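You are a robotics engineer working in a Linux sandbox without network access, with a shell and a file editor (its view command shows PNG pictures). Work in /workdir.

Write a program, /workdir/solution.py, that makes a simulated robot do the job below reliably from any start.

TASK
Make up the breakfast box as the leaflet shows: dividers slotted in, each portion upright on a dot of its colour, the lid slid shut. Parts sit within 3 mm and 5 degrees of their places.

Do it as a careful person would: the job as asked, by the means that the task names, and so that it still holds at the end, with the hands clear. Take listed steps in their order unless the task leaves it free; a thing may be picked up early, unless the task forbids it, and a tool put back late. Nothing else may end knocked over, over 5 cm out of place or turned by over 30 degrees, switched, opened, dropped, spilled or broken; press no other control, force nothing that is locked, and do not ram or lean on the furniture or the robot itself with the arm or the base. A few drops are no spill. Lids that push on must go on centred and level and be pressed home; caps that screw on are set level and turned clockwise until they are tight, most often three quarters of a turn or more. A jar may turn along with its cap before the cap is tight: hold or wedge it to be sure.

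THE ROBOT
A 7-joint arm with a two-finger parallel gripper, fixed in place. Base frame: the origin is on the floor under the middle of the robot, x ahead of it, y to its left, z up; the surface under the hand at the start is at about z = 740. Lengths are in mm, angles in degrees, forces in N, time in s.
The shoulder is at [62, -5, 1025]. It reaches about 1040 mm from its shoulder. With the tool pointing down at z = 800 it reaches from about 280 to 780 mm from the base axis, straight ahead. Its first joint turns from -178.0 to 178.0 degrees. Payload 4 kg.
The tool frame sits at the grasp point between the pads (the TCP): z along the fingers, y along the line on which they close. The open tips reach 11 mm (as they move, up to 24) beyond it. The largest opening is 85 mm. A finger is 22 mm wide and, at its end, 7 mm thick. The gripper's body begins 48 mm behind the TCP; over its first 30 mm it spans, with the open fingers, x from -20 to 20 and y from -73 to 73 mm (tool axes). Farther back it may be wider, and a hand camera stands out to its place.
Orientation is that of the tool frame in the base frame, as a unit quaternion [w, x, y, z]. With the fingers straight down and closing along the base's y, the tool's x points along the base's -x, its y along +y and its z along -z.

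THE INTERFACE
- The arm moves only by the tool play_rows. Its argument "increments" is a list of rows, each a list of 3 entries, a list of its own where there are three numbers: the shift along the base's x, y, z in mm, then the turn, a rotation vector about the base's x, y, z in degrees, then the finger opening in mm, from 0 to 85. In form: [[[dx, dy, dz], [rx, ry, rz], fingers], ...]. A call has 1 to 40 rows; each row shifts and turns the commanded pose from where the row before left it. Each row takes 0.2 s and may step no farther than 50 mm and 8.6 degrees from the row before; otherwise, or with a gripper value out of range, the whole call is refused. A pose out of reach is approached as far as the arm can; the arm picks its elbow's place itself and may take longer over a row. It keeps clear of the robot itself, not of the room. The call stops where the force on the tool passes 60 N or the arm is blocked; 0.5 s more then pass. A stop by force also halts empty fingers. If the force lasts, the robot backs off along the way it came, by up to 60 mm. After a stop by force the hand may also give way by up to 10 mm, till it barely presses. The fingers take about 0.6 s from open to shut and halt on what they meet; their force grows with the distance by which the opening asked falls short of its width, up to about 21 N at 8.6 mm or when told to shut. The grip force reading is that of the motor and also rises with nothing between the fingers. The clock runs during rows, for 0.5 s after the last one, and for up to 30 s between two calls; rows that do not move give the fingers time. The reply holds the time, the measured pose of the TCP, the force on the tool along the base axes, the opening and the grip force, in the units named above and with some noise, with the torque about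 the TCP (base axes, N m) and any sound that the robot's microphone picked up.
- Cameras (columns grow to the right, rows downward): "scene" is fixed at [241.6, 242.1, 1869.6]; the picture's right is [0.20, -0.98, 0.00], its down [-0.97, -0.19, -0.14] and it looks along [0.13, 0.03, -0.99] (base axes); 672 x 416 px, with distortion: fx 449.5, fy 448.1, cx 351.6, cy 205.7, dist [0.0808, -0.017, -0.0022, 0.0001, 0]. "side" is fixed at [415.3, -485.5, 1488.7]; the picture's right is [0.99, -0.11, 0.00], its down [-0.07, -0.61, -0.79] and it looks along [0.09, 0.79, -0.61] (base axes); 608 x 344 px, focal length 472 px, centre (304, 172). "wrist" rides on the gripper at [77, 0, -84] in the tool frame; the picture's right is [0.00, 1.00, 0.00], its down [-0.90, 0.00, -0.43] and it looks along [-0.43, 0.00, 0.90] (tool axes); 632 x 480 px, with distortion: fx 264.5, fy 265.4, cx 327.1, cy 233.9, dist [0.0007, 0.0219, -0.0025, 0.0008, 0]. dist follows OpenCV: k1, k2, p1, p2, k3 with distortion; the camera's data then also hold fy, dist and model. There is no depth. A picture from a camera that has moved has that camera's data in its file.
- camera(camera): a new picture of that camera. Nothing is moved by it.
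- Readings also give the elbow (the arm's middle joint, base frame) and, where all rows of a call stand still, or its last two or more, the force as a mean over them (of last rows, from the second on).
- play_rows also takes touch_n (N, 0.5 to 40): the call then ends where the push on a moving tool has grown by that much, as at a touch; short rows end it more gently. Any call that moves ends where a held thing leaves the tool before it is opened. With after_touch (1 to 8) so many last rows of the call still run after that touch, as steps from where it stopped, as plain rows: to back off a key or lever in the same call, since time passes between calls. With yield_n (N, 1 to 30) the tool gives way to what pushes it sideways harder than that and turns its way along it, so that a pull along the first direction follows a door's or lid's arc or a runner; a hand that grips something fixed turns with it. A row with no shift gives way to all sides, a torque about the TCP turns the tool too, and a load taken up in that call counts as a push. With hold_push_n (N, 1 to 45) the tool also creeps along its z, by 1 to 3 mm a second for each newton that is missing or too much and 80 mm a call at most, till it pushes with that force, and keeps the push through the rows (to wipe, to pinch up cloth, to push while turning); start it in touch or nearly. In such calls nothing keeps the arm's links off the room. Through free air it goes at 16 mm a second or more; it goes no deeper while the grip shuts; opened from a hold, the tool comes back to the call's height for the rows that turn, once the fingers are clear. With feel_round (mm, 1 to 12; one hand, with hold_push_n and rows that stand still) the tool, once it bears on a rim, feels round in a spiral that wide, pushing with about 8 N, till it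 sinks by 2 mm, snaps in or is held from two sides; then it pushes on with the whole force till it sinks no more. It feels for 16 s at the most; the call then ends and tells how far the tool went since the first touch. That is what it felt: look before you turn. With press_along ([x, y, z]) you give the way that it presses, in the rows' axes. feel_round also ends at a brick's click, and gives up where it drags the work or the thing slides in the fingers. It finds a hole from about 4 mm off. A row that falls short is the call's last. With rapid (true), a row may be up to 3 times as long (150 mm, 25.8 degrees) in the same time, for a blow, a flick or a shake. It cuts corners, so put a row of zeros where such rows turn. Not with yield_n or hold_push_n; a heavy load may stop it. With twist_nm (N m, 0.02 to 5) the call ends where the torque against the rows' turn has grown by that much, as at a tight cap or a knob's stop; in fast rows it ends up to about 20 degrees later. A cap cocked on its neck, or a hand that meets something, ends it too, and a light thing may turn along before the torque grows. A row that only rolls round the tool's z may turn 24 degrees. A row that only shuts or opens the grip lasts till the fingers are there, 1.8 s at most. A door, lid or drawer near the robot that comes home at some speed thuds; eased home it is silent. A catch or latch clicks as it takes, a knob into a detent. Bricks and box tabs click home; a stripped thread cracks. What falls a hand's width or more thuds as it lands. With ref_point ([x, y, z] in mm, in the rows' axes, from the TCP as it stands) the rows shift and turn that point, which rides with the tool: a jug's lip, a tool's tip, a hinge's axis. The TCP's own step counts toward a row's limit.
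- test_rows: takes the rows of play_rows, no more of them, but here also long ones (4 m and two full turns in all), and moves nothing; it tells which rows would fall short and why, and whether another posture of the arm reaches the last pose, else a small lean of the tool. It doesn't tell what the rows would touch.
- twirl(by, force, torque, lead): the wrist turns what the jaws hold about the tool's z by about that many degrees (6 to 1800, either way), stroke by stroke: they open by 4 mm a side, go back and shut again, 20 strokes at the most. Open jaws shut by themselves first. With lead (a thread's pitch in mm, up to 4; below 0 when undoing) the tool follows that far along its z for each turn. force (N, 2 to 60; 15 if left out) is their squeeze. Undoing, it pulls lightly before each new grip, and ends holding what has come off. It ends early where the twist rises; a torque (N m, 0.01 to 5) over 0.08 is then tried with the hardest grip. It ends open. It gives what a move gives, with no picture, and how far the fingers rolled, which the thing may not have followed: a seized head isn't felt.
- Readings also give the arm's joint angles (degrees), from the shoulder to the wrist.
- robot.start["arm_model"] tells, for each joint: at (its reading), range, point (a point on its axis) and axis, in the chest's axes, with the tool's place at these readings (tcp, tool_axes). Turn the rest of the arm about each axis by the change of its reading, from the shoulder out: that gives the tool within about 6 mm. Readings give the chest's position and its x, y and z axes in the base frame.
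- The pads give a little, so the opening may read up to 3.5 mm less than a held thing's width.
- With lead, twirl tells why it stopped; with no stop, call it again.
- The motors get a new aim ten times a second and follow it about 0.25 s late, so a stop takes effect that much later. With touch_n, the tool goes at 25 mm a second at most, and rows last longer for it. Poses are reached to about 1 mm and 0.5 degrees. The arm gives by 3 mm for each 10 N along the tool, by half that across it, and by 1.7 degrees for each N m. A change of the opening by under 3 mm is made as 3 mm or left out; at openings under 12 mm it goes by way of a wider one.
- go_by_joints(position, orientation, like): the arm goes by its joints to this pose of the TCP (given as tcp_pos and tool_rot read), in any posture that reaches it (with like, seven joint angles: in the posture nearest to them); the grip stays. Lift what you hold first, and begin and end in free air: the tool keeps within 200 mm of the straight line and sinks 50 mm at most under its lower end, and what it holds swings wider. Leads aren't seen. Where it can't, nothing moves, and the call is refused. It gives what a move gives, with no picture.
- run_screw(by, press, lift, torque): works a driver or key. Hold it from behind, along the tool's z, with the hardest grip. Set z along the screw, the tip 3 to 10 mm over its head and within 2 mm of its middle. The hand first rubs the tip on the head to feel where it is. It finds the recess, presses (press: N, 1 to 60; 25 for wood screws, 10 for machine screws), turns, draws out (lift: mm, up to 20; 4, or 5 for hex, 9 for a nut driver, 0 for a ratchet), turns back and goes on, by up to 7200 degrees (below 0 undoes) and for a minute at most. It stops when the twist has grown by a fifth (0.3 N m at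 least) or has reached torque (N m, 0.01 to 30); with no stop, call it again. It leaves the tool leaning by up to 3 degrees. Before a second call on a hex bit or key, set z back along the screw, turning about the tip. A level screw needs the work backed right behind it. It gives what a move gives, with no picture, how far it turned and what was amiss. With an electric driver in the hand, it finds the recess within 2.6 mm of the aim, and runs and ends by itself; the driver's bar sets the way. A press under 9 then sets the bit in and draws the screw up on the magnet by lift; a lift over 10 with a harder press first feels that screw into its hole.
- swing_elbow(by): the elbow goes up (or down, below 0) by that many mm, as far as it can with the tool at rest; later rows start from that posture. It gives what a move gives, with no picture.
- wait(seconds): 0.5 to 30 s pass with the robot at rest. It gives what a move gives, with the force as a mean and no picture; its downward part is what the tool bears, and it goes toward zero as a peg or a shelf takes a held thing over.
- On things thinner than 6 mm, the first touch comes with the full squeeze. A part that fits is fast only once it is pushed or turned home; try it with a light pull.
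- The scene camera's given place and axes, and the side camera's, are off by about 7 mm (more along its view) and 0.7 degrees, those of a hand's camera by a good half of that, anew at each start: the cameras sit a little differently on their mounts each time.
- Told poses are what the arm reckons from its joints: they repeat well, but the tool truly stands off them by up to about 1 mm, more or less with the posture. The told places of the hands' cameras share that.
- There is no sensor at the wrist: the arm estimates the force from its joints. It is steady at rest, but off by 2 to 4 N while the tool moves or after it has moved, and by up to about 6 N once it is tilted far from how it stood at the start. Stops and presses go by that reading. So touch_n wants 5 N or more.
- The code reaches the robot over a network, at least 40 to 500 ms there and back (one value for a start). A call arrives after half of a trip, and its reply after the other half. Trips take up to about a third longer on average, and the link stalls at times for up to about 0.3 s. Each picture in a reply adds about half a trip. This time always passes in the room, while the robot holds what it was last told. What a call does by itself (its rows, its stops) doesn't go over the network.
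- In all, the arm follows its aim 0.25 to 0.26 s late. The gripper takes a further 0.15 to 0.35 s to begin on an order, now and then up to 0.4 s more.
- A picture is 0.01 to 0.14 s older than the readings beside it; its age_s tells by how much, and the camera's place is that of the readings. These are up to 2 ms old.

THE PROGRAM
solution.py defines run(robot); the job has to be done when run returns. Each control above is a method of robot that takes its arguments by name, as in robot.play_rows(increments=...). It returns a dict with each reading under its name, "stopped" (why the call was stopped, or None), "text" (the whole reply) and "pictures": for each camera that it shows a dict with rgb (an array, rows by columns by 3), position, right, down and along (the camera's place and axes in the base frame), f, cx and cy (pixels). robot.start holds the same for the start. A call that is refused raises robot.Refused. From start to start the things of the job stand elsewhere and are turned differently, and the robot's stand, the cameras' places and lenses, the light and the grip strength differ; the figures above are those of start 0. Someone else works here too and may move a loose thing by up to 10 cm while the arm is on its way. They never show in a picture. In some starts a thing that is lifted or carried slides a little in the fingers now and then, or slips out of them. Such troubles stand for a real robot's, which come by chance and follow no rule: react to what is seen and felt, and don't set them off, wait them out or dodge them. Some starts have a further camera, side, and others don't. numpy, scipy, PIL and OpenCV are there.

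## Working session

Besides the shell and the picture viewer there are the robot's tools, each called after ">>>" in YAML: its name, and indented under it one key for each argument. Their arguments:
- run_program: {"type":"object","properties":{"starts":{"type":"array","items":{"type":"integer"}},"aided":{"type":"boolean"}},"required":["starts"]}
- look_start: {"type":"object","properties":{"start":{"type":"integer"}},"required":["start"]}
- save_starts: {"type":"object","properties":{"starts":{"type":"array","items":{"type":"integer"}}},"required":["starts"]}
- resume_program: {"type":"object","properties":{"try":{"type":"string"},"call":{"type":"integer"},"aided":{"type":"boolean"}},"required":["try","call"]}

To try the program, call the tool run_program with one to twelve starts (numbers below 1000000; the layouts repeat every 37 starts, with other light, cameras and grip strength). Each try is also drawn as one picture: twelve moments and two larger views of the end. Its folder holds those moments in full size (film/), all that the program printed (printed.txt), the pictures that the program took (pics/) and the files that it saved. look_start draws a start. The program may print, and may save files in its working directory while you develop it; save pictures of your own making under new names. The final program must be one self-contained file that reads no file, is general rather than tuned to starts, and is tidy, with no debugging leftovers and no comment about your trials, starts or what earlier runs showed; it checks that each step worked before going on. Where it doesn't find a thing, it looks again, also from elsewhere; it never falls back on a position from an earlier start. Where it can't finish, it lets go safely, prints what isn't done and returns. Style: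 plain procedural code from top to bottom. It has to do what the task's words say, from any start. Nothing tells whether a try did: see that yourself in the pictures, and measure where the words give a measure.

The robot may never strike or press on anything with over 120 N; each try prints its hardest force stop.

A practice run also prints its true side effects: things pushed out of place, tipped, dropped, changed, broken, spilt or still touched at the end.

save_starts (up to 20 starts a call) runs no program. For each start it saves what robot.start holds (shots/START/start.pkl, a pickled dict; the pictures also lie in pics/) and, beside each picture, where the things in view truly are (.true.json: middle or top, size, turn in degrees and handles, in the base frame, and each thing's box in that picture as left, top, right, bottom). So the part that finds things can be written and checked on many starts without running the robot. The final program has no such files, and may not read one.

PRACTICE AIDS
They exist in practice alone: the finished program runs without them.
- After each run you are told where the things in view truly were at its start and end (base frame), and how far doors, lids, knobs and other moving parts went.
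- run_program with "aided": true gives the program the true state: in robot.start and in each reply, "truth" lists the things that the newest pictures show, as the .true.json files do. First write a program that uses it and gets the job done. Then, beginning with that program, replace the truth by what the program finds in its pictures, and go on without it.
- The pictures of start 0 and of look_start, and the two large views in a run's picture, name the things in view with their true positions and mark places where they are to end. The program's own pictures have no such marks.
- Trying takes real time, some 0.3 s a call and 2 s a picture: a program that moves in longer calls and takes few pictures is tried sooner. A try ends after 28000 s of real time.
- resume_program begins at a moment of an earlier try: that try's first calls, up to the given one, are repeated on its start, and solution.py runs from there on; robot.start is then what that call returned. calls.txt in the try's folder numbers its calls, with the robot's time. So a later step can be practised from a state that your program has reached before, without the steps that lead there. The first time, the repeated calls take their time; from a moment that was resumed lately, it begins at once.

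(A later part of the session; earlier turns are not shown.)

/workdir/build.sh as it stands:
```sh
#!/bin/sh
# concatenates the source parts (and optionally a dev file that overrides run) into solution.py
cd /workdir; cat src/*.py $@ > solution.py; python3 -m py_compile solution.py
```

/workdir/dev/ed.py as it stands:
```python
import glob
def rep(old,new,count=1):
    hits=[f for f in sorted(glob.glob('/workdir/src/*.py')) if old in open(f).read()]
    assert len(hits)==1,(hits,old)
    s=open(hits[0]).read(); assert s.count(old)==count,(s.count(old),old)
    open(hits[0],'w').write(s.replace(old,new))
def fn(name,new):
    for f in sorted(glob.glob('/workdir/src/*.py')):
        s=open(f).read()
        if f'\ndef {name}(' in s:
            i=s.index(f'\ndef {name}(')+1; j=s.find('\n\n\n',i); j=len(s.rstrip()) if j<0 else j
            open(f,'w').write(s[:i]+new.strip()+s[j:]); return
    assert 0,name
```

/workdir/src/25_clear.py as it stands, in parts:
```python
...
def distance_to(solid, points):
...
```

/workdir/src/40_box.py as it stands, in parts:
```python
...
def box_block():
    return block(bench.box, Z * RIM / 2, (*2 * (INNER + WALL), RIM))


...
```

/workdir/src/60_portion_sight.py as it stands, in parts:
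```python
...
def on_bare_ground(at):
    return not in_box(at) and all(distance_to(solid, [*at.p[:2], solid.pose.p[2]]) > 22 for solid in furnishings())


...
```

```bash
cd /workdir && cat src/70_portions.py src/90_run.py
```

```text
# ------------------------------------------------------ packing the portions

def in_box(at):
    return distance_to(box_block(), [*at.p[:2], RIM / 2]) < 0


def portion_grips(colour, depth=9.0, offsets=(0.0,)):
    """Ways to hold a portion, the fingertips this far past its axis and aside, as (tool's pose on it, width held)."""
    radius, height = PORTIONS[colour]
    pad = np.array([(x, 0, tip_reach(2 * radius) - back) for x in range(-11, 12) for back in range(20)])
    grips = []
    for slant, offset in itertools.product(range(-180, 180, 5), offsets):
        R = tool_down(0.0, slant)
        along = -R[2, 2] * abs(R[2, 2]) * (36.5 - height / 2)
        grip = pose(Z * along + R @ [offset, 0, depth - tip_reach(2 * radius)], R)
        x, _, z = np.abs(place(grip, pad)).T
        if np.any((x < 2.5) & (z < height / 2 - 2)):
            grips.append((grip, 2 * radius))
    for roll in (90, -90):
        R = turn(X * roll) @ tool_down(0.0)
        grips.append((pose(R[:, 2] * (1.3 * depth - 6.7 - tip_reach(height)), R), height))
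    return grips


def best_hold(colour, at, grip, opening, solids, least=0.3, skew=0.2):
    """The best tool pose for this grip on a portion, turned any way about its axis, or None."""
    holds = []
    for spin in range(0, 360, 15):
        tool = chain(nudged(at, [0, 0, 0, 0, 0, spin]), grip)
        tilt = angle_between(tool.R[:, 2], -Z)
        if tilt < 62 and abs(tool.R[2, 1]) < skew and reachable(tool):
            room = min(clearance(shifted(tool, Z * up), opening - less, solids, min(MAT, lowest(colour, at)) - 1)
                       for up, less in ((0.0, 0), (14.0, 0), (32.0, 0), (1.0, 10)))
            merit = min(room, 6.0) + 0.08 * min(reach_margin(tool), 15.0) - 0.02 * tilt
            holds += [SimpleNamespace(tool=tool, opening=opening, room=room, merit=merit)] * (room > least)
    return max(holds, key=lambda hold: hold.merit, default=None)


def obstacles(but):
    return box_solids() + furnishings() + portion_solids(but)


def picks_of(index, at):
    """The ways to take a portion from this pose, as (grip, width, hold); shallow grips only where room is short."""
    colour, solids = COLOURS[index], obstacles(index)
    height = PORTIONS[colour][1]
    tight = [(depth, offsets, 2.5, 0.45) for offsets in ((0,), (-13, -7, 7, 13)) for depth in (9.0, 2.0, -3.0)]
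    picks = []
    for depth, offsets, slack, skew in [(9.0, (0.0,), 5.0, 0.2)] + tight * (not on_bare_ground(at)):
        for grip, width in portion_grips(colour, depth, offsets):
            hold = best_hold(colour, at, grip, width + (5.0 if width == height else slack), solids, skew=skew)
            picks += [(grip, width, hold)] * bool(hold)
        if any(hold.room > 0.7 for _, _, hold in picks):
            break
    return picks


def best_plan(index, picks, targets):
    """The best way to take a portion and set it down at one of these poses, or None."""
    solids, plans = obstacles(index), []
    for target, (grip, width, pick) in itertools.product(targets, picks):
        put = best_hold(COLOURS[index], target, grip, width + RELEASE, solids)
        if put:
            plans.append(SimpleNamespace(index=index, pick=pick, width=width, target=target,
                                         merit=pick.merit + 2 * put.merit))
    return max(plans, key=lambda plan: plan.merit, default=None)


def free_spots():
    """Bare places on the mat, first those on the portions' side of the box."""
    for x, y in ((310, -100), (-280, -150)):
        views = [look_at((x + more, y, 0), 330.0, 90.0, 20.0) for more in (-40, 40)]
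        points = grid((x - 150, y - 170), (x + 170, y + 190), 4.0, MAT)
        bare = np.max([np.prod(plan_view(view, colour_maps(view)["mat"], points), axis=0) for view in views], axis=0)
        bare = np.pad(np.uint8(cv2.blur(bare, (3, 3)) > 0.4), 1)
        room = 4.0 * cv2.distanceTransform(bare, cv2.DIST_L2, 5)[1:-1, 1:-1]
        for solid in obstacles(None):
            room = np.minimum(room, distance_to(solid, points + Z * 20))
        for spot in peaks(room, points, 3, 50.0, 52.0):
            yield points[spot]


def plan_aside(index, spot, picks):
    """A way to set a portion down on a bare spot: upright, or lying so that it can be stood up next, or anyhow."""
    colour = COLOURS[index]
    radius, height = PORTIONS[colour]
    plan = best_plan(index, picks, [stand(spot + Z * height / 2, Z)])
    if plan:
        return plan
    lying = [stand(spot + Z * radius, level(angle)) for angle in range(0, 360, 20)]
    slanted = [(grip, width) for grip, width in portion_grips(colour) if 0.6 < -grip.R[2, 2] < 0.72]
    handy = [at for at in lying
             if any(best_hold(colour, at, grip, width + 16, obstacles(index)) for grip, width in slanted)]
    return (best_plan(index, picks[::2], handy) or best_plan(index, picks, handy)
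            or best_plan(index, picks[::2], lying) or best_plan(index, picks, [stand(spot + Z * height / 2, -Z)]))


def plan_move(index):
    """The next move for a portion: to its dot if it is due, else aside and upright, else a neighbour away; or None."""
    here = bench.portions[index]
    picks = picks_of(index, here)
    plan = best_plan(index, picks, [dot_place(index)] * (index == unpacked()[0]))
    if plan:
        return plan
    others = [other for other in unpacked() if other > index and bench.portions[other] and not in_box(here)
              and np.linalg.norm(bench.portions[other].p - here.p) < 90]
    for mover in [index] + sorted(others, key=lambda other: np.linalg.norm(bench.portions[other].p - here.p)):
        picks = picks if mover == index else picks_of(mover, bench.portions[mover])
        for spot in free_spots() if picks else ():
            plan = plan_aside(mover, spot, picks)
            if plan:
                return plan
    return None


def tips_at(point, yaw, opening):
    """The tool with its fingertips down to this point, leaning outward no more than the arm's reach asks for."""
    turns = [turn(lean * level(outward_yaw(point) - 90)) @ tool_down(yaw) for lean in range(0, 26, 5)]
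    tools = [pose(point - R[:, 2] * tip_reach(opening) + Z * (np.abs(R[2, :2]) @ [8, opening / 2 + 9]), R)
             for R in turns]
    return next((tool for tool in tools if reachable(tool)), None)


def roll_portion(index, shift):
    """Roll a portion by this much under the shut fingertips."""
    colour, at = COLOURS[index], bench.portions[index]
    crest = at.p + Z * (at.p[2] - lowest(colour, at)) - shift / 2
    tool = tips_at(crest, outward_yaw(crest) + wrap(heading(shift) - outward_yaw(crest), 180.0), 0.0)
    debug("roll", shift)
    if not tool or not in_box(at):
        raise Trouble(f"there is no way to take the {colour} portion")
    travel(shifted(tool, Z * 40), opening=0.0)
    lower(shifted(tool, -Z * 8), 20.0, 5.0)
    pressed = shifted(arm.aim, -Z * 2.5)
    move(pressed, shifted(pressed, 1.8 * shift), step=2.0)
    move(shifted(arm.aim, Z * 12), step=2.0)
    free_hand()


def work_free(index):
    """Bring a portion that lies in a cell nearer to its middle; True once it lies from corner to corner.

    Only then can the fingers get down beside it. Their tips turn it, standing astride it.
    """
    colour, at, solids = COLOURS[index], bench.portions[index], obstacles(index)
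    radius, ahead = PORTIONS[colour][0], heading(at.R[:, 2])
    middle = min(place(bench.box, DOTS), key=lambda dot: np.linalg.norm(dot - at.p))
    opening, ways = round(2 * math.sqrt(radius ** 2 - (ASTRIDE - radius) ** 2) + 2), []
    for corner in (45, -45) if at.p[2] < radius + 3 and abs(at.R[2, 2]) < 0.2 and in_box(at) else ():
        swing = wrap(heading(bench.box.R[:, 0]) + corner - ahead, 180.0)
        goal = stand(middle + Z * radius, level(ahead + swing))
        for yaw in (ahead, ahead + 180) if picks_of(index, goal) else ():
            turned = tips_at(middle + Z * ASTRIDE, yaw + swing + 4 * np.sign(swing), opening)
            for across, along in itertools.product((middle - at.p) @ at.R[:, 1] + np.arange(-6, 7), (-5, 0, 5)):
                spot = [*at.p[:2], middle[2] + ASTRIDE] + across * at.R[:, 1] + along * level(ahead)
                fork = tips_at(spot, yaw, opening)
                if fork and turned:
                    cost = np.abs([across, along, swing]) @ [0.08, 0.03, 0.01]
                    ways.append((min(clearance(fork, opening, solids), 1.5) - cost, across, fork, turned, goal))
    if not ways:
        roll_portion(index, 8 * unit((middle - at.p) * [1, 1, 0]))
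        return False
    _, across, fork, turned, goal = max(ways, key=lambda way: way[0])
    debug("fork", _, across, clearance(fork, opening, solids), angle_between(fork.R[:, 2], -Z), arm.reading["time"])
    if abs(across) > 3.8:
        roll_portion(index, across * at.R[:, 1])
        return False
    travel(shifted(fork, Z * 45), opening=opening)
    reach_down(fork, 38.0, f"{colour} portion")
    move(pose(turned.p, fork.R), turned, step=2.0, swivel=3.0)
    debug("turned", arm.at.p - turned.p, arm.force)
    free_hand()
    bench.portions[index] = goal
    return True


def take_portion(plan):
    colour, at = COLOURS[plan.index], bench.portions[plan.index]
    grip = chain(inverse(at), plan.pick.tool)
    travel(shifted(plan.pick.tool, Z * 70), opening=85.0)
    view = look()
    if in_box(at):
        inside = chain(inverse(bench.box), at)
        track_box(view)
        at = chain(bench.box, inside)
    lying = abs(at.R[2, 2]) < 0.5
    seen, share = fit_portion([view], colour, at, [2, 2, 0.2, 2 if lying else 0.2, 0.2], (8, 4, 2),
                              seen_past(obstacles(plan.index), -3.0))
    if share < 0.55 or plan.pick.room < 3 or np.linalg.norm(seen.p - at.p) > 2.5: debug("hover", share, colour_score([view], colour, seen), seen.p - at.p, "room", plan.pick.room, "tilt", angle_between(plan.pick.tool.R[:, 2], -Z))
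    if share < 0.4 or np.linalg.norm(seen.p - at.p) > 5:
        raise Trouble(f"the {colour} portion is no longer where it was")
    tool = chain(seen, grip)
    if in_box(at) and clearance(tool, plan.pick.opening, obstacles(plan.index)) < 0.3:
        tool = chain(at, grip)
    set_fingers(plan.pick.opening + np.clip(plan.pick.room - 1, 0.0, 12.0))
    reach_down(tool, 38.0, f"{colour} portion")
    bench.handled.add(colour)
    grasp(f"{colour} portion", can(inverse(grip), *PORTIONS[colour]), plan.width, plan.width - 10)
    move(shifted(tool, Z * 25), step=6.0)


def measure_held_portion(colour, view):
    """Fit the held portion. It may have slid down between the pads, or sit askew in them."""
    def fitted(start, spread, reaches, doubt):
        def slid(x):
            return pose(start.p + x[:3], turn([x[3], x[4], 0]) @ start.R)

        def outline(x, eye):
            return joined([part(colour, chain(view.tool, slid(x)), eye) for part in parts])

        x, share = fit_outline(sights_of([view], outline), spread, reaches)
        return share - doubt, slid(x)

    parts = [portion_outline, label_outline] if colour in JARS else [portion_outline]
    fits = [fitted(arm.held.pose, [0.8, 0.5, 0.3, 0.1, 0.2], (6, 4, 3, 2), 0.0)]
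    fits += [fitted(shifted(arm.held.pose, -drop * tool.R[2]), [0.8, 0.5, 0.3, 0.1, 0.5], (4, 3, 2), 0.12)
             for tool in (view.tool, arm.held.origin) for drop in (3.0, 6.0, 9.0)]
    axis = arm.held.pose.R[:, 2]
    if max(share for share, _ in fits) < 0.55 and abs(unit(arm.mount.p - arm.held.pose.p) @ axis) < 0.9:
        skews = [turn(15.0 * level(angle)) for angle in range(0, 360, 45)]
        askew = [fitted(chain(pose(Z * 12 - R @ Z * 12, R), arm.held.pose), [3, 1.5, 3, 4, 6], (8, 5, 3, 2), 0.2)
                 for R in skews]
        fits += [(share, held) for share, held in askew if angle_between(held.R[:, 2], axis) > 8]
    share, held = max(fits, key=lambda fit: fit[0])
    debug_held(view, chain(view.tool, held), share)
    if share < 0.25:
        raise Trouble(f"the {colour} portion is not seen in the hand")
    arm.held.pose = held


def put_portion(plan):
    colour, packing = COLOURS[plan.index], in_box(plan.target)
    measure_held_portion(colour, look())
    put = best_hold(colour, plan.target, inverse(arm.held.pose), plan.width + RELEASE, obstacles(plan.index), -2.0)
    if not put:
        raise Trouble(f"the {colour} portion lies badly in the hand")
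    spun = chain(inverse(plan.target), chain(put.tool, arm.held.pose))
    travel(shifted(put.tool, Z * 75))
    view = look()
    measure_held_portion(colour, view)
    if packing:
        track_box(view)
    target = chain(dot_place(plan.index) if packing else plan.target, spun)
    tool = tool_for(target)
    travel(shifted(tool, Z * 75))
    if not lower(shifted(tool, Z * 4), 38.0, 8.0):
        settle()
        debug_set = arm.at.p - tool.p
        move(shifted(tool, (arm.aim.p - arm.at.p) * [1, 1, 0] - Z), step=2.5, touch_n=8.0)
    if (arm.at.p - tool.p)[2] > 12:
        raise Trouble(f"the {colour} portion met something on its way down")
    settle()
    if np.linalg.norm((arm.at.p - tool.p)[:2]) > 0.7 or abs((arm.at.p - tool.p)[2]) > 1.5: debug("set", arm.at.p - tool.p, arm.force)
    release(plan.width + RELEASE - arm.held.width)
    bench.portions[plan.index] = target


def fit_on_dot(views, index):
    """A packed portion's pose, upright somewhere in its cell, or None if it does not stand there top up."""
    colour, dot = COLOURS[index], dot_place(index)
    usable = seen_past([solid for solid in box_solids() if distance_to(solid, dot.p) > 0])
    fits = []
    for shift in [0 * X] + [8 * level(angle) for angle in range(0, 360, 45)]:
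        at, share = fit_portion(views, colour, shifted(dot, shift), [3, 3, 0.01, 0.01, 0.01], (6, 4, 2, 2), usable)
        fits.append((share + 0.5 * colour_shares(views, at)[colour] - 0.01 * np.linalg.norm(at.p - dot.p), share, at))
    _, share, at = max(fits, key=lambda fit: fit[0])
    contrast = max(lettering(views, colour, at, 1, usable), default=0.0)
    if share < 0.6 or np.linalg.norm(at.p - dot.p) > 1.5 or contrast < 0.04: debug("check", share, colour_shares(views, at)[colour], local(dot, at.p), contrast * 10)
    return at if share > 0.45 and contrast > PLAIN else None


def miss_from_dot(index, view):
    """Measure in this view how far a portion in the box stands from its dot; in doubt, from all round."""
    track_box(view)
    views, dot = [view], dot_place(index)
    for again in (True, False):
        at = fit_on_dot(views, index)
        miss = np.linalg.norm(at.p - dot.p) if at else np.inf
        if miss < 2.3 or not again:
            bench.portions[index] = at or dot
            return miss
        views += views_round(dot.p, 200.0, 40.0)


def next_portion(index):
    """The portion to move next, measured: this one, unless a later one has fallen into the box."""
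    if not bench.portions[index]:
        survey()
        for other in unpacked()[1:]:
            if not bench.portions[other] and COLOURS[other] in bench.handled:
                find_stray(other)
    index = max([index] + [other for other in unpacked() if bench.portions[other] and in_box(bench.portions[other])])
    at = bench.portions[index]
    find_top(index, inspect(index) if at and on_bare_ground(at) else find_stray(index))
    debug_truth(index)
    return index


def pack(index):
    """Move portions until this one stands on its dot."""
    miss = np.inf
    try:
        for _ in range(8):
            mover = index if miss < 6 else next_portion(index)
            plan, miss = plan_move(mover), np.inf
            if not plan and work_free(mover):
                plan = plan_move(mover)
            if not plan:
                continue
            take_portion(plan)
            put_portion(plan)
            if in_box(plan.target):
                free_hand()
                miss = miss_from_dot(index, look())
                at = bench.portions[index]
                if miss < 2.3 or (miss < 3 and not best_plan(index, picks_of(index, at), [dot_place(index)])):
                    bench.packed.add(index)
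                    return
        raise Trouble(f"the {COLOURS[index]} portion is not yet on its dot")
    except Trouble:
        bench.portions[index] = None
        raise


def check_portions():
    """See that the portions still stand on their dots, and pack anew any that does not."""
    for column in range(5):
        view = look_at(place(bench.box, [DOTS[column, 0], 0, 44]), 180.0, 90.0, 20.0)
        for index in bench.packed & {column, column + 5}:
            miss = miss_from_dot(index, view)
            if miss > 1.8: debug("final", index, miss)
            if miss > 2.8:
                bench.packed.remove(index)
    for index in unpacked():
        pack(index)


# ----------------------------------------------------------------- the job

def attempt(step, *arguments):
    """Do a step; after trouble, free the hand and begin it anew. Returns whether it was done."""
    arm.shunned = []
    for _ in range(12):
        try:
            step(*arguments)
            return True
        except (Trouble, arm.robot.Refused) as trouble:
            print(f"Trouble: {trouble}")
        for _ in range(2):
            try:
                free_hand()
                break
            except (Trouble, arm.robot.Refused) as trouble:
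                print(f"Trouble: {trouble}")
    return False


def run(robot):
    start_arm(robot)
    steps = [("finding the box", find_box), ("measuring the box", calibrate), ("finding the parts", find_parts),
             ("the long divider", slot_divider, 0)]
    steps += [(f"short divider {index}", slot_divider, index) for index in range(1, 5)]
    steps += [(f"the {colour} portion", pack, index) for index, colour in enumerate(COLOURS)]
    steps += [("checking the portions", check_portions), ("the lid", shut_lid)]
    for number, (_, *step) in enumerate(steps):
        if not attempt(*step):
            print("Not done: " + ", ".join(name for name, *_ in steps[number:]))
            return
    print("The breakfast box is made up.")
```

```bash
cd /workdir && cat dev/t96.py && cat dev/t97.py && grep -n "def on_bare_ground" -A8 src/*.py && cat dev/mkresume.py && cat dev/rec.py
```

```text
import sys,time; sys.path.append('/workdir/dev')
exec(open('/workdir/dev/lib.py').read())
def debug(*a): pass
rng=np.random.default_rng(int(sys.argv[1])); out=[]
for r in sys.argv[2:]:
    V=[v for v in load(r,lambda v:v.label=='cali') if v.rgb is not None]
    spot_leaflet(V[-6:]); bench.box=ORIGIN; bench.packed=set(range(6)); bench.lid=getattr(bench,'lid_home',None) or bench.loose_lid
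    n=0
    while n<45:
        x,y=rng.uniform((-250,-280),(640,240))
        if -400<x<440 and -200<y<50: continue
        g=MAT if (-410<x<455 and -265<y<80) else TABLE
        up=rng.random()<0.15
        at=stand([x,y,g+22],Z) if up else stand([x,y,g+18.5],level(rng.uniform(0,360)))
        bench.portions=[None]*10; bench.portions[6]=at
        pts=place(at,surface_of(can(at,18.5,44))[0])
        if min(distance_to(s,pts).min() for s in [box_block(),bench.leaflet]+furnishings())<0 or local(bench.leaflet.pose,at.p)[1]>0 and abs(local(bench.leaflet.pose,at.p)[0])<230: continue
        n+=1
        picks=picks_of(6,at)
        ok=0 if not picks else 2 if (best_plan(6,picks,[dot_place(6)]) or plan_aside(6,np.array([310.,-100,MAT]),picks)) else 1
        out.append((x,y,heading(at.R[:,2]),up,ok,np.linalg.norm((at.p-shoulder())[:2]),r))
pickle.dump(out,open(f'/tmp/mc{sys.argv[1]}.pkl','wb'))
import pickle,cv2,numpy as np
out=sum((pickle.load(open(f'/tmp/mc{k}.pkl','rb')) for k in (0,1)),[])
im=np.full((560,940,3),255,np.uint8); P=lambda x,y:(int(x+280),int(260-y))
cv2.rectangle(im,P(-166,70),P(166,-70),(0,0,0)); cv2.rectangle(im,P(-410,80),P(455,-265),(200,150,100))
for x,y,h,up,ok,d,r in out:
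    c=[(0,0,255),(0,160,255),(0,170,0)][ok]; v=8*np.array([np.cos(np.radians(h)),np.sin(np.radians(h))])
    if up: cv2.circle(im,P(x,y),4,c,1)
    else: cv2.line(im,P(x-v[0],y-v[1]),P(x+v[0],y+v[1]),c,2)
cv2.imwrite('/workdir/v/a.png',im); print(np.bincount([o[4] for o in out]))
src/60_portion_sight.py:209:def on_bare_ground(at):
src/60_portion_sight.py-210-    return not in_box(at) and all(distance_to(solid, [*at.p[:2], solid.pose.p[2]]) > 22 for solid in furnishings())
src/60_portion_sight.py-211-
src/60_portion_sight.py-212-
src/60_portion_sight.py-213-def survey():
src/60_portion_sight.py-214-    """Find the portions that are not yet packed, looking farther round while one is missing."""
src/60_portion_sight.py-215-    views = []
src/60_portion_sight.py-216-    for spots in ([(300, -140), (440, -150), (450, 0), (320, 0)], [(520, -70), (230, -60), (370, -70), (180, -200)]):
src/60_portion_sight.py-217-        views += [look_at((x, y, 15), 330.0, 90.0 if x < 400 else 60.0, 25.0) for x, y in spots]
"""python3 dev/mkresume.py RUN TIME: writes dev/_state.py with the program's state at that robot time"""
import sys,pickle,glob,base64
run,t=sys.argv[1],float(sys.argv[2])
d=pickle.load(open(glob.glob(f'/workdir/runs/{run}*')[0]+'/views.pkl','rb'))
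v=[v for v in d['views'] if v['time']<=t][-1]
a={k:d['arm'][k] for k in ('base','shoulder','camera_error','gain','mount')}; a['mounts']=[a['mount']]*30; a['held']=v['held']
b=dict(d['bench'],astray=None,racked=[],box=v['box'],portions=v['portions'],packed=v['packed'],dividers=v['dividers'],lid=v['lid'])
open('/workdir/dev/_state.py','w').write(f'''
import base64
def restore(robot,held=False):
    robot.start.setdefault('pictures',{{}})
    a,b=pickle.loads(base64.b64decode({base64.b64encode(pickle.dumps((a,b)))!r}))
    vars(arm).update(a); arm.shunned=[]; vars(bench).update(b); arm.robot=Spy(robot); note(robot.start); arm.aim=arm.at; arm.opening=arm.width
    if not held: arm.held=None
    else: arm.opening=max(0.0,arm.width-10)
''')
print(v['label'],v['callers'],v['time'],v['held'] and v['held'].name)
import pickle, time
np.set_printoptions(precision=1, suppress=True, linewidth=200)
LOG=[]
_make_view=make_view
TRUTH=[None]
import builtins
DBG=open('debug.txt','w')
def dprint(*a,**k): builtins.print(*a,file=DBG,flush=True,**k)
def print(*a):
    dprint(*a)
    if "dropped" not in str(a): builtins.print(LABEL[0],*a)
class Spy:
    def __init__(s,r):
        s.n=0
        for k,p in r.start['pictures'].items(): p['_n']=k
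        s.r=r; s.start=r.start; s.Refused=r.Refused; TRUTH[0]=r.start.get('truth')
    def __getattr__(s,k):
        def f(**a):
            o=getattr(s.r,k)(**a)
            if k=='camera':
                o['pictures'][a['camera']]['_n']=s.n; s.n+=1
            if o.get('truth'): TRUTH[0]=o['truth']
            if o.get('stopped'): dprint('   STOP',LABEL[0],o['time'],k,o['stopped'][:60],np.round(chain(arm.base,pose(o['tcp_pos'],np.eye(3))).p))
            if 'sound' in o.get('text','').lower(): dprint('   SOUND',LABEL[0],[l[:60] for l in o['text'].split('\n') if 'sound' in l.lower()])
            return o
        return f
LABEL=['']
def make_view(picture,on_hand):
    v=_make_view(picture,on_hand)
    import sys
    fr=sys._getframe(1); names=[]
    while fr and len(names)<5: names.append(fr.f_code.co_name); fr=fr.f_back
    LOG.append(dict(label=LABEL[0],callers=names,n=picture['_n'],joints=arm.reading['joint angles'],lid=bench.lid,told=v.told,on_hand=on_hand,width=v.width,focal=v.focal,centre=v.centre,dist=v.dist,truth=TRUTH[0],box=getattr(bench,'box',None),base=arm.base,held=arm.held and SimpleNamespace(**vars(arm.held)),portions=list(bench.portions),packed=set(bench.packed),dividers=bench.dividers,time=arm.reading['time']))
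    return v
def dump():
    pickle.dump(dict(views=LOG,arm={k:v for k,v in vars(arm).items() if k not in('robot','reading')},bench=vars(bench)),open('views.pkl','wb'))
def true_pose(t):
    return chain(arm.base,pose(t['centre'],turn(Z*t['yaw'])))
def debug(*a,**k):
    dprint(LABEL[0],*[round(float(x),2) if isinstance(x,(float,np.floating)) else (x[:40] if isinstance(x,str) else x) for x in a],**k)
def truths(word):
    return [(true_pose(t),t) for t in TRUTH[0] or [] if word in t['name']]
NAMES={'stra':'red','marm':'orange','plum':'purple','nut ':'brown','bisc':'yellow','gree':'green','grou':'black','crea':'white','suga':'pink'}
def debug_truth(i):
    if not TRUTH[0]: return
    at=bench.portions[i]; c=[(np.linalg.norm(true_pose(t).p-at.p),true_pose(t).p,t['tilt']) for t in TRUTH[0] or [] if NAMES.get(t['name'][:4])==COLOURS[i]]
    if c: _,p,t=min(c,key=lambda a:a[0])
    if c and (np.linalg.norm(at.p-p)>2 or t or at.R[2,2]<0.99): debug('at',at.p,'err',at.p-p,'tilt',angle_between(at.R[:,2],Z),t)

def report():
    if not TRUTH[0]: return
    D=[p for p,t in truths('divider')]
    if len(D)<5: return
    c=np.mean([d.p for d in D],0)*[1,1,0]; S=sorted((d.p for d in D[1:]),key=lambda p:p[0]); B=pose(c,turn(Z*heading(3*(S[3]-S[0])+S[2]-S[1])))
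    out=[]
    for p,t in truths(''):
        q=local(B,p.p)
        if NAMES.get(t['name'][:4]): e=min((q-d for d in DOTS),key=np.linalg.norm); out.append(f"{t['name'][:4]} {e[0]:.1f},{e[1]:.1f}"+(f" TILT {t['tilt']}" if t['tilt'] else ''))
        if 'lid' in t['name']: out.append(f'lid {q}')
    dprint('box',c,round(heading(B.R[:,0]),1),'; '.join(out))

def debug_held(view,seen,share):
    was=chain(view.tool,arm.held.pose); d=(seen.p-was.p)@view.tool.R; r=turn_of(seen.R@was.R.T)@view.tool.R
    c=[(np.linalg.norm(true_pose(t).p-seen.p),t) for t in TRUTH[0] or []]; e=None
    if c and 'lid' not in arm.held.name: t=min(c,key=lambda a:a[0])[1]; e=(true_pose(t).p-seen.p)@view.tool.R
    if share<0.5 or np.linalg.norm(d)>2 or np.linalg.norm(r)>1.2 or (e is not None and np.linalg.norm(e)>3): debug('held',arm.held.name[:6],share,d,r,'true-seen',e)
_attempt=attempt
def attempt(step,*a):
    LABEL[0]=step.__name__[0]+''.join(map(str,a)) if a else step.__name__[:4]
    if step.__name__ in SKIP: return True
    return _attempt(step,*a)
SKIP=[]
_run=run
def run(robot):
    try:
        _run(Spy(robot)); report()
        dprint('box at',bench.box.p,round(heading(bench.box.R[:,0]),1),'cpu',round(time.process_time()))
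    finally: dump()
def debug_lag(error):
    if not arm.reading['stopped'] and (np.linalg.norm(error.p)>4 or np.linalg.norm(turn_of(error.R))>2): debug('lag',arm.reading['time'],error.p,turn_of(error.R),arm.force)
def debug_astray(at):
    c=[(np.linalg.norm(p.p-at.p),p,t) for p,t in truths('divider')]
    if c: _,p,t=min(c,key=lambda a:a[0]); debug('astray',at.p,'err',at.p-p.p,'tilt',angle_between(at.R[:,2],Z),t['tilt'],'top',heading(at.R[:,2]))
_push=push
def push(tool,shift): debug('push',tool.p,shift,'lean',angle_between(tool.R[:,2],-Z)); return _push(tool,shift)
```

```bash
cd /workdir && cat src/60_portion_sight.py
```

```text
# ------------------------------------------------------ seeing the portions

def stand(centre, axis):
    """A portion's pose: its z runs from the foot to the top, its y is level."""
    across = unit(np.cross(Z, axis)) if abs(axis[2]) < 0.9999 else Y
    across = unit(across - axis * (across @ axis))
    return pose(centre, np.array([np.cross(across, axis), across, axis]).T)


def lowest(colour, at):
    radius, height = PORTIONS[colour]
    rise = abs(at.R[2, 2])
    return at.p[2] - rise * height / 2 - math.sqrt(max(0.0, 1 - rise ** 2)) * radius


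def portion_outline(colour, at, eye):
    """A portion's rims and the two lines that bound its side; only those in view point outward."""
    radius, height = PORTIONS[colour]
    eye = local(at, eye)
    parts = []
    for end, rounding in zip((1, -1), ROUNDING[colour in JARS]):
        points, tangents, outward = ring_outline(Z * end * (height / 2 - rounding), radius - rounding, 32)
        over_face, over_side = end * eye[2] - height / 2, outward @ eye - radius
        bounds = (over_face > 0) != (over_side > 0)
        normals = unit(np.where(bounds[:, None], outward * abs(over_face) + Z * end * np.abs(over_side)[:, None],
                                outward + Z * end))
        shown = bounds | ((over_side > 0) & (end > 0))
        parts.append((points + rounding * normals, tangents, normals * shown[:, None]))
    reach = math.hypot(*eye[:2])
    for side in (1, -1):
        outward = level(heading(eye) + side * math.degrees(math.acos(min(radius / reach, 1.0))))
        parts.append(line_outline(radius * outward - Z * (height / 2 - 4), radius * outward + Z * (height / 2 - 1),
                                  outward * (reach > 2 * radius), 4.0))
    return moved_outline(at, joined(parts))


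def label_outline(colour, at, eye):
    """The two edges of a jar's label; only the parts that face the eye point outward."""
    points, tangents, outward = ring_outline(np.zeros(3), PORTIONS[colour][0], 32)
    shown = np.sum(outward * unit(local(at, eye) - points), axis=1) > 0.25
    return moved_outline(at, joined([(points + Z * height, tangents, np.outer(shown, Z * np.sign(height)))
                                     for height in LABEL_EDGES]))


def fit_portion(views, colour, at, spread, reaches, usable=in_sight):
    """Fit a portion to the edges in the views; spread is for its shift in the frame's and its turn in its own axes."""
    def posed(x):
        return nudged(shifted(at, x[:3]), [0, 0, 0, x[3], x[4], 0])

    x, share = fit_outline(sights_of(views, lambda x, eye: portion_outline(colour, posed(x), eye), usable),
                           spread, reaches)
    return posed(x), share


def colour_scores(views, colour, centres, axes):
    """How well portions with these centres and axes cover their colour, and no more than that."""
    radius, height = PORTIONS[colour]
    middle = centres.mean(axis=0)
    patch = grid((-45, -45), (46, 46), 3.0, 0.0).reshape(-1, 3)
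    total, weight = np.zeros(len(centres)), np.full(len(centres), 10.0)
    for view in views:
        frame = stand(middle, unit(view.camera.p - middle))
        seen = in_sight(view, place(frame, patch))
        if seen.mean() < 0.3:
            continue
        maps, uv = colour_maps(view), project(view, place(frame, patch[seen]))
        own = sample(maps[colour], uv)
        merit = own - 0.6 * (sample(maps["mat"], uv) + sample(maps["wood"], uv))
        if colour in JARS:
            merit += 0.5 * sample(maps["white"], uv)
        facing = axes @ frame.R
        along = unit(facing[:, :2] + [1e-6, 0])
        offset = np.float32(patch[seen][None, :, :2] - local(frame, centres)[:, None, :2])
        length = np.abs(offset[..., 0] * along[:, :1] + offset[..., 1] * along[:, 1:])
        width = np.abs(offset[..., 1] * along[:, :1] - offset[..., 0] * along[:, 1:])
        outside = np.maximum(width - radius, length - np.hypot(facing[:, :1], facing[:, 1:2]) * height / 2
                             - np.abs(facing[:, 2:]) * np.sqrt(np.maximum(radius ** 2 - width ** 2, 0)))
        cover = np.clip(0.5 - outside / 3, 0, 1)
        total += cover @ merit - (np.clip(3.0 - outside / 3, 0, 1) - cover) @ own
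        weight += cover.sum(axis=1)
    return total / weight


def colour_score(views, colour, at):
    return float(colour_scores(views, colour, at.p[None], at.R[None, :, 2])[0])


def colour_shares(views, at):
    """How much of a portion at this pose shows each colour."""
    inner = place(at, np.vstack([ring_outline(Z * height, 13.0, 12)[0] for height in (-14, 0, 12, 19)]))
    pixels = [(colour_maps(view), project(view, inner[in_sight(view, inner)])) for view in views]
    return {colour: float(np.mean(np.concatenate([sample(maps[colour], uv) for maps, uv in pixels] + [[0.0]])))
            for colour in PORTIONS}


def rested(views, colour, at, grounds, usable=in_sight):
    """Fit a portion again as it must rest on the nearest ground: upright, on its side or leaning; with a score."""
    lean = angle_between(at.R[:, 2] * np.sign(at.R[2, 2]), Z)
    axis, freedom = (([0, 0, 1], [0.01, 0.01]) if lean < 12 else ([1, 1, 0], [5, 0.01]) if lean > 80
                     else ([1, 1, 1], [4, 4]))
    at = stand(at.p, unit(at.R[:, 2] * axis))
    gap = min((ground - lowest(colour, at) for ground in grounds), key=abs)
    at, share = fit_portion(views, colour, shifted(at, Z * gap), [3, 3, 0.01, *freedom], (4, 3, 2), usable)
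    return colour_score(views, colour, at) + share - 0.05 * all(axis), stand(at.p, at.R[:, 2])


def portion_near(views, colour, spot):
    """A score and the pose of a portion of about this colour near a spot, standing or lying."""
    radius, height = PORTIONS[colour]
    guesses = []
    for axes, rise in (([Z], height / 2), ([level(angle) for angle in range(0, 180, 20)], radius)):
        centres = np.vstack([grid(spot[:2] - 12, spot[:2] + 13, 4.0, ground + rise).reshape(-1, 3)
                             for ground in (MAT, TABLE)])
        centres, axes = np.repeat(centres, len(axes), axis=0), np.tile(axes, (len(centres), 1))
        scores = colour_scores(views, colour, centres, axes)
        best = scores.argmax()
        if scores[best] > -0.1:
            at, share = fit_portion(views, colour, stand(centres[best], axes[best]), [5, 5, 3, 8, 8], (6, 4, 2, 2))
            afloat = max(0.0, lowest(colour, at) - 5, TABLE - 5 - lowest(colour, at))
            guesses.append((colour_score(views, colour, at) + share - afloat / 10, stand(at.p, at.R[:, 2])))
    return max(guesses, key=lambda guess: guess[0], default=(0.0, None))


def best_rest(views, colour, at):
    """The best of the ways in which a portion may rest near this pose, also aslant on the mat's edge; with a score."""
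    height = PORTIONS[colour][1]
    guesses = [rested(views, colour, way, [ground]) for way in (at, turned_over(at)) for ground in (MAT, TABLE)]
    if abs(at.R[2, 2]) > 0.7:
        top = (at.p + at.R[:, 2] * np.sign(at.R[2, 2]) * height / 2) * [1, 1, 0] + Z * (TABLE + height + 3.5)
        for axis in (turn(17.0 * level(angle)) @ Z for angle in range(0, 360, 45)):
            leaning = fit_portion(views, colour, stand(top - axis * height / 2, axis), [5, 5, 3, 8, 8], (6, 4, 2))[0]
            guesses.append(rested(views, colour, leaning, (MAT, TABLE)))
    return max(guesses, key=lambda guess: guess[0])


def spot_portions(views, colours, taken):
    """A pose or None for each portion in this list of colours, leaving out the solids that are taken."""
    points = grid((-480, -275), (640, 125), 4.0, 20.0)
    free = np.all([distance_to(solid, points) > 8 for solid in taken], axis=0)
    guesses = []
    for colour in dict.fromkeys(colours):
        cover = cv2.blur(mean_plan(views, maps_of(views, colour), points), (7, 7))
        cover = (cover - 0.7 * cv2.blur(cover, (21, 21))) * free
        for spot in peaks(cover, points, colours.count(colour) + 2, 30.0, max(0.06, 0.35 * cover.max())):
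            near = [view for view in views if in_sight(view, points[spot][None])[0]]
            score, at = portion_near(near, colour, points[spot])
            guesses.append((score * min(1.0, 0.4 + 0.3 * len(near)), at, near))
    things = []
    for score, at, near in sorted(guesses, key=lambda guess: -guess[0]):
        if score > 0.55 and all(np.linalg.norm(at.p - other.p) > 30 for _, other, _ in things):
            things.append((score, at, near))
    shares = [colour_shares(near, at) for _, at, near in things]
    merit = np.array([[score * math.sqrt(share[colour]) for (score, _, _), share in zip(things, shares)]
                      for colour in colours])
    poses = [None] * len(colours)
    for row, column in zip(*linear_sum_assignment(merit, maximize=True)):
        if merit[row, column] > 0.25:
            _, at, near = things[column]
            at = fit_portion(near, colours[row], at, [3, 3, 3, 8, 8], (3, 2))[0]
            poses[row] = rested(near, colours[row], at, (MAT, TABLE))[1]
    return poses


def lettering(views, colour, at, end, usable):
    """The contrast of fine detail on one end's face (1 top, -1 foot) in each view that shows it."""
    face = place(at, grid((-12, -12), (12.1, 12.1), 0.8, end * PORTIONS[colour][1] / 2))
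    inner = np.linalg.norm(face - face.mean(axis=(0, 1)), axis=-1) < 11
    contrasts = []
    for view in views:
        if unit(view.camera.p - at.p) @ at.R[:, 2] * end > 0.45 and usable(view, face[inner]).all():
            tone = np.log(sample(view.rgb, project(view, face))[..., :2] + 6).mean(axis=-1)
            detail = cv2.GaussianBlur(tone, (0, 0), 0.7) - cv2.GaussianBlur(tone, (0, 0), 2.5)
            contrasts.append(float(detail[inner].std()))
    return contrasts


def label_height(views, colour, at, usable):
    """How far the label on a portion's side lies from its middle toward its top; 0 if no view shows it."""
    heights = np.arange(-16.0, 16.1, 0.5)
    ink = np.zeros(len(heights))
    for view in views:
        eye = local(at, view.camera.p)
        arc = [PORTIONS[colour][0] * level(heading(eye) + angle) for angle in np.arange(-50, 50.1, 2.0)]
        side = place(at, arc + heights[:, None, None] * Z)
        seen = usable(view, side).all(axis=0)
        if abs(unit(eye)[2]) < 0.9 and seen.sum() > 20:
            light = shade(sample(view.rgb, project(view, side[:, seen])))[..., 0]
            ink += (np.percentile(light, 70, axis=1) if colour in JARS
                    else np.abs(light - gaussian_filter1d(light, 3.0, axis=1)).mean(axis=1))
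    ink = np.maximum(ink - np.percentile(ink, [15, 90]).mean(), 0)
    return float(ink @ heights / (ink.sum() + 1e-9))


def unpacked():
    """The portions that are not yet on their dots, in the leaflet's order."""
    return [index for index in range(len(COLOURS)) if index not in bench.packed]


def portion_solids(but=None):
    return [can(bench.portions[index], *PORTIONS[COLOURS[index]]) for index in unpacked()
            if bench.portions[index] and index != but]


def furnishings():
    """The racks and the loose lid."""
    return bench.racks + lid_solids()


def on_bare_ground(at):
    return not in_box(at) and all(distance_to(solid, [*at.p[:2], solid.pose.p[2]]) > 22 for solid in furnishings())


def survey():
    """Find the portions that are not yet packed, looking farther round while one is missing."""
    views = []
    for spots in ([(300, -140), (440, -150), (450, 0), (320, 0)], [(520, -70), (230, -60), (370, -70), (180, -200)]):
        views += [look_at((x, y, 15), 330.0, 90.0 if x < 400 else 60.0, 25.0) for x, y in spots]
        found = spot_portions(views, [COLOURS[index] for index in unpacked()], [box_block(), bench.leaflet])
        for index, at in zip(unpacked(), found):
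            bench.portions[index] = at
        if all(found):
            return


def portion_in(view, colour):
    """How likely each pixel shows a portion of this colour, or its label or shaded side, which have no woody tint."""
    maps, walnut = colour_maps(view), walnut_in(view)
    _, red, yellow = np.moveaxis(shade(cv2.GaussianBlur(view.rgb, (0, 0), 1.3) * arm.gain), -1, 0)
    odd = np.max([np.abs(red - 0.035 - 0.3 * yellow) / 0.03 - 1.4, (0.2 - yellow) / 0.08, (yellow - 0.9) / 0.1], axis=0)
    odd = np.clip(odd, 0, 1)
    own = odd * (walnut if colour == "brown" else maps[colour])
    beside = cv2.dilate(cv2.blur(own, (5, 5)), np.ones((25, 25)))
    foreign = sum(maps[other] for other in ("mat", "red", "orange", "purple", "yellow", "green") if other != colour)
    return np.clip(own + np.clip(3 * beside - 0.3, 0, 1) * odd * (1 - walnut) * (1 - foreign), 0, 1)


def resting_guesses(clues, colour, spot, solids):
    """Poses near a spot in which a portion lies on what is under it: the best for each slant, the likeliest first."""
    shape = can(None, *PORTIONS[colour])
    core = surface_of(can(None, shape.half[0] - 3, 2 * shape.half[2] - 6))[0]
    relief = relief_under(grid(spot[:2] - 60, spot[:2] + 60.5, 1.0, 0.0), solids)
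    shifts = grid((-28, -28), (29, 29), 3.5, 0.0).reshape(-1, 3)
    axes = [Z] + [level(angle) for angle in range(0, 180, 15)]
    axes += [turn(lean * level(angle)) @ Z for lean in (24, 45, 66) for angle in range(0, 360, 30)]
    guesses = []
    for R in (stand(spot, axis).R for axis in axes):
        points = core @ R.T + shifts[:, None]
        column, row = np.int32(points[..., :2] + 60.5).transpose(2, 0, 1)
        centres = spot * [1, 1, 0] + shifts + np.outer(np.max(relief[row, column] - points[..., 2], axis=1) + 3, Z)
        scores = hunt_scores(clues, shape, centres, Rotation.from_matrix([R] * len(centres)), solids)
        guesses.append((scores.max(), pose(centres[scores.argmax()], R)))
    return [at for _, at in sorted(guesses, key=lambda guess: -guess[0])]


def fit_stray(clues, colour, at, solids):
    """Fit a portion that lies anyhow near a pose, taking it as upright or level where that fits nearly as well."""
    views, fits = [clue.view for clue in clues], []
    guesses = resting_guesses(clues, colour, at.p, solids)
    standing = [shifted(guess, 4 * shift) for guess in guesses if guess.R[2, 2] == 1 for shift in (X, Y, -X, -Y)]
    for guess in [at] + guesses[:8] + [guess for guess in guesses[8:] if guess.R[2, 2] == 0][:3] + standing:
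        upright, lying = guess.R[2, 2] == 1, guess.R[2, 2] == 0
        spread = [4, 4, 1.5, 0.01 if upright else 8, 0.01 if upright or lying else 8]
        for start in (guess, turned_over(guess)):
            seen, share = fit_portion(views, colour, start, spread, (6, 4, 2, 2), seen_past(solids))
            body = can(seen, *PORTIONS[colour])
            gap = min(distance_to(solid, place(seen, surface_of(body)[0])).min() for solid in solids)
            merit = share + hunt_score(clues, body, solids) + 0.09 * (upright or lying) + 0.03 * min(gap + 1, 0.0)
            fits.append((merit, stand(seen.p, seen.R[:, 2]), share))
    return max(fits, key=lambda fit: fit[0])[1:]


def surroundings(index):
    """The known solids that may be taken for a portion by their tint, and the others."""
    lid, handle = lid_solids()
    alike = dot_solids(COLOURS) + box_solids()[4:] + portion_solids(index) + bench.racks + [handle, bench.leaflet]
    return alike, box_walls() + [box_floor(), lid]


def find_stray(index):
    """Measure a portion that may lie in the box or on other things; returns the views."""
    track_box()
    colour, last = COLOURS[index], bench.portions[index] or bench.box
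    alike, others = surroundings(index)
    likeness = functools.partial(portion_in, colour=colour)
    best = 0.42, None, []
    for at, clues in sightings(can(last, *PORTIONS[colour]), likeness, last.p, alike, others, 0.04):
        at, share = fit_stray(clues, colour, at, alike + others)
        debug("stray", at.p, share, angle_between(at.R[:, 2], Z))
        if share > best[0]:
            best = share, at, [clue.view for clue in clues]
        if share > (0.46 if in_box(at) else 0.58):
            break
    _, at, views = best
    if not at:
        raise Trouble(f"the {colour} portion was not found")
    sunk = bench.box.p[2] - lowest(colour, at)
    bench.portions[index] = shifted(at, Z * sunk * (in_box(at) and abs(sunk) < 3))
    return views


def inspect(index):
    """Measure a portion and its neighbours from close by; returns the views."""
    spot = bench.portions[index].p
    views = views_round(spot, 215.0, 60.0)
    for other in unpacked():
        at, colour = bench.portions[other], COLOURS[other]
        if at and np.linalg.norm(at.p - spot) < 90 and on_bare_ground(at):
            score, seen = portion_near(views, colour, at.p)
            if score < 0.9: debug("inspect", other, score, seen and seen.p - at.p)
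            if score < 0.55:
                raise Trouble(f"the {colour} portion is no longer where it was")
            _, seen = best_rest(views, colour, seen) if other == index else rested(views, colour, seen, (MAT, TABLE))
            bench.portions[other] = seen if seen.R[:, 2] @ at.R[:, 2] > 0 else turned_over(seen)
    return views


def turned_over(at):
    return stand(at.p, -at.R[:, 2])


def find_top(index, views):
    """Tell a portion's top from its foot, unless it stands as it was found.

    The label on its side lies nearer to the foot, and only the top is lettered.
    """
    at, colour = bench.portions[index], COLOURS[index]
    if abs(at.R[2, 2]) < 0.5:
        away = at.R[:, 2] * np.sign(at.R[:, 2] @ (level(outward_yaw(at.p)) + 0.3 * X))
        views = views + [look_at(at.p - 70 * away, 200.0, heading(away), 40.0)]
    elif colour not in bench.handled:
        bench.portions[index] = at if at.R[2, 2] > 0 else turned_over(at)
        return
    usable = seen_past(obstacles(index))
    faces = [end * np.clip(2.5 * math.log(contrast / PLAIN + 1e-3), -1, 1)
             for end in (1, -1) for contrast in lettering(views, colour, at, end, usable)]
    debug("top", np.round(faces, 1), label_height(views, colour, at, usable))
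    if 2 * sum(faces) / (len(faces) + 0.5) < label_height(views, colour, at, usable):
        bench.portions[index] = turned_over(at)
```

```bash
cd /workdir && cat > /tmp/e.py <<'EOF'
import sys; sys.path.append('/workdir/dev')
from ed import *
rep('''    picks = []
    for depth, offsets, slack, skew in [(9.0, (0.0,), 5.0, 0.2)] + tight * (not on_bare_ground(at)):''','''    cramped = not on_bare_ground(at) or distance_to(box_block(), at.p) < 50
    picks = []
    for depth, offsets, slack, skew in [(9.0, (0.0,), 5.0, 0.2)] + tight * cramped:''')
EOF
python3 /tmp/e.py && ./build.sh dev/rec.py && cat dev/lib.py | head -30 && sed -e 's/x,y=rng.uniform((-250,-280),(640,240))/x,y=rng.uniform((-220,-120),(220,125))/; s/if -400<x<440 and -200<y<50: continue/if abs(x)<180 and abs(y)<85: continue/; s/while n<45/while n<22/' dev/t96.py > dev/t98.py && ls runs | tail -12; nproc
```

```text
import glob, sys, pickle, json, os
sys.path.append('/workdir'); from mont import mont
for f in sorted(glob.glob('/workdir/src/*.py')): exec(compile(open(f).read(), f, 'exec'))
np.set_printoptions(precision=2, suppress=True, linewidth=170)
def shot(s):
    d=pickle.load(open(f'/workdir/shots/{s}/start.pkl','rb'))
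    start_arm(SimpleNamespace(start=d))
    things=json.load(open(f'/workdir/shots/{s}/pics/000_scene.true.json'))['things']
    ld=things[0]; A=turn(Z*ld['yaw'])
    return d, things, pose(np.array(ld['centre'])*[1,1,0]+A@[0,98,755],A)
def bgr(a): return np.clip(a,0,255).astype(np.uint8)[:,:,::-1].copy()
def load(run,keep=lambda v:True):
    """views of a recorded run, in its final bench frame; each with .label .callers .truth .box"""
    folder=glob.glob(f'/workdir/runs/{run}*')[0]; d=pickle.load(open(folder+'/views.pkl','rb'))
    files=sorted((f for f in glob.glob(folder+'/pics/*.png') if not os.path.basename(f).startswith('000_')),key=lambda f:int(os.path.basename(f).split('_')[0]))
    arm.shunned=[]; vars(arm).update(d["arm"]); vars(bench).update(d['bench'])
    out=[]
    for l in d['views']:
        v=SimpleNamespace(maps=None,**l); 
        if 'rgb' in l: v.rgb=cv2.imdecode(np.frombuffer(l['rgb'],np.uint8),1).astype(np.float32)
        else:
            v.file=f"{folder}/pics/000_{l['n']}.png" if isinstance(l['n'],str) else files[l['n']]
            v.rgb=cv2.imread(v.file)[:,:,::-1].astype(np.float32) if keep(v) else None
        out.append(aimed(v,arm.camera_error))
    return out
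def true_pose(t): return chain(arm.base,pose(t['centre'],turn(Z*t['yaw'])))
def draw(im,view,pts,col=(0,255,0),sc=1):
    for u,w in project(view,pts).reshape(-1,2):
        if abs(u)<2000 and abs(w)<2000: cv2.circle(im,(int(((u+.5)*sc-.5)*16),int(((w+.5)*sc-.5)*16)),10,col,-1,cv2.LINE_AA,4)
    return im
060_start1017
061_start1017
062_start1019
062_start1020
062_start1021
062_start1022
062_start1023
062_start1024
062_start1025
062_start1026
062_start1027
062_start1028
2
```

```bash
cd /workdir && (OMP_NUM_THREADS=1 timeout 560 python3 dev/t98.py 0 062_start1019 062_start1020 & OMP_NUM_THREADS=1 timeout 560 python3 dev/t98.py 1 062_start1021 062_start1023; wait); python3 dev/t97.py; python3 dev/mkresume.py 062_start1027 1250; awk '$2>1230 || $3>1230' runs/062_start1027/calls.txt | head -20; head -3 runs/062_start1027/calls.txt
```

```text
[238   0 572]
p6 ['look', 'put_portion', 'pack', 'attempt', 'attempt'] 1237.7 black portion
1 5.4 s play_rows
2 6.7 s wait
3 7.0 s camera
4 11.7 s play_rows
5 13.0 s wait
6 13.3 s camera
7 16.4 s play_rows
8 17.7 s wait
9 18.0 s camera
10 21.1 s play_rows
11 22.4 s wait
12 22.7 s camera
13 25.8 s play_rows
14 28.1 s swing_elbow
15 29.4 s wait
16 29.8 s camera
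17 33.2 s play_rows
18 34.5 s wait
19 34.8 s camera
20 39.3 s play_rows
1 5.4 s play_rows
2 6.7 s wait
3 7.0 s cameraTraceback (most recent call last):
  File "/workdir/dev/t98.py", line 19, in <module>
    picks=picks_of(6,at)
  File "/workdir/src/70_portions.py", line 50, in picks_of
    for depth, offsets, slack, skew in [(9.0, (0.0,), 5.0, 0.2)] + tight * cramped:
                                                                   ~~~~~~^~~~~~~~~
TypeError: can't multiply sequence by non-int of type 'numpy.bool'
Traceback (most recent call last):
  File "/workdir/dev/t98.py", line 19, in <module>
    picks=picks_of(6,at)
  File "/workdir/src/70_portions.py", line 50, in picks_of
    for depth, offsets, slack, skew in [(9.0, (0.0,), 5.0, 0.2)] + tight * cramped:
                                                                   ~~~~~~^~~~~~~~~
TypeError: can't multiply sequence by non-int of type 'numpy.bool'
```

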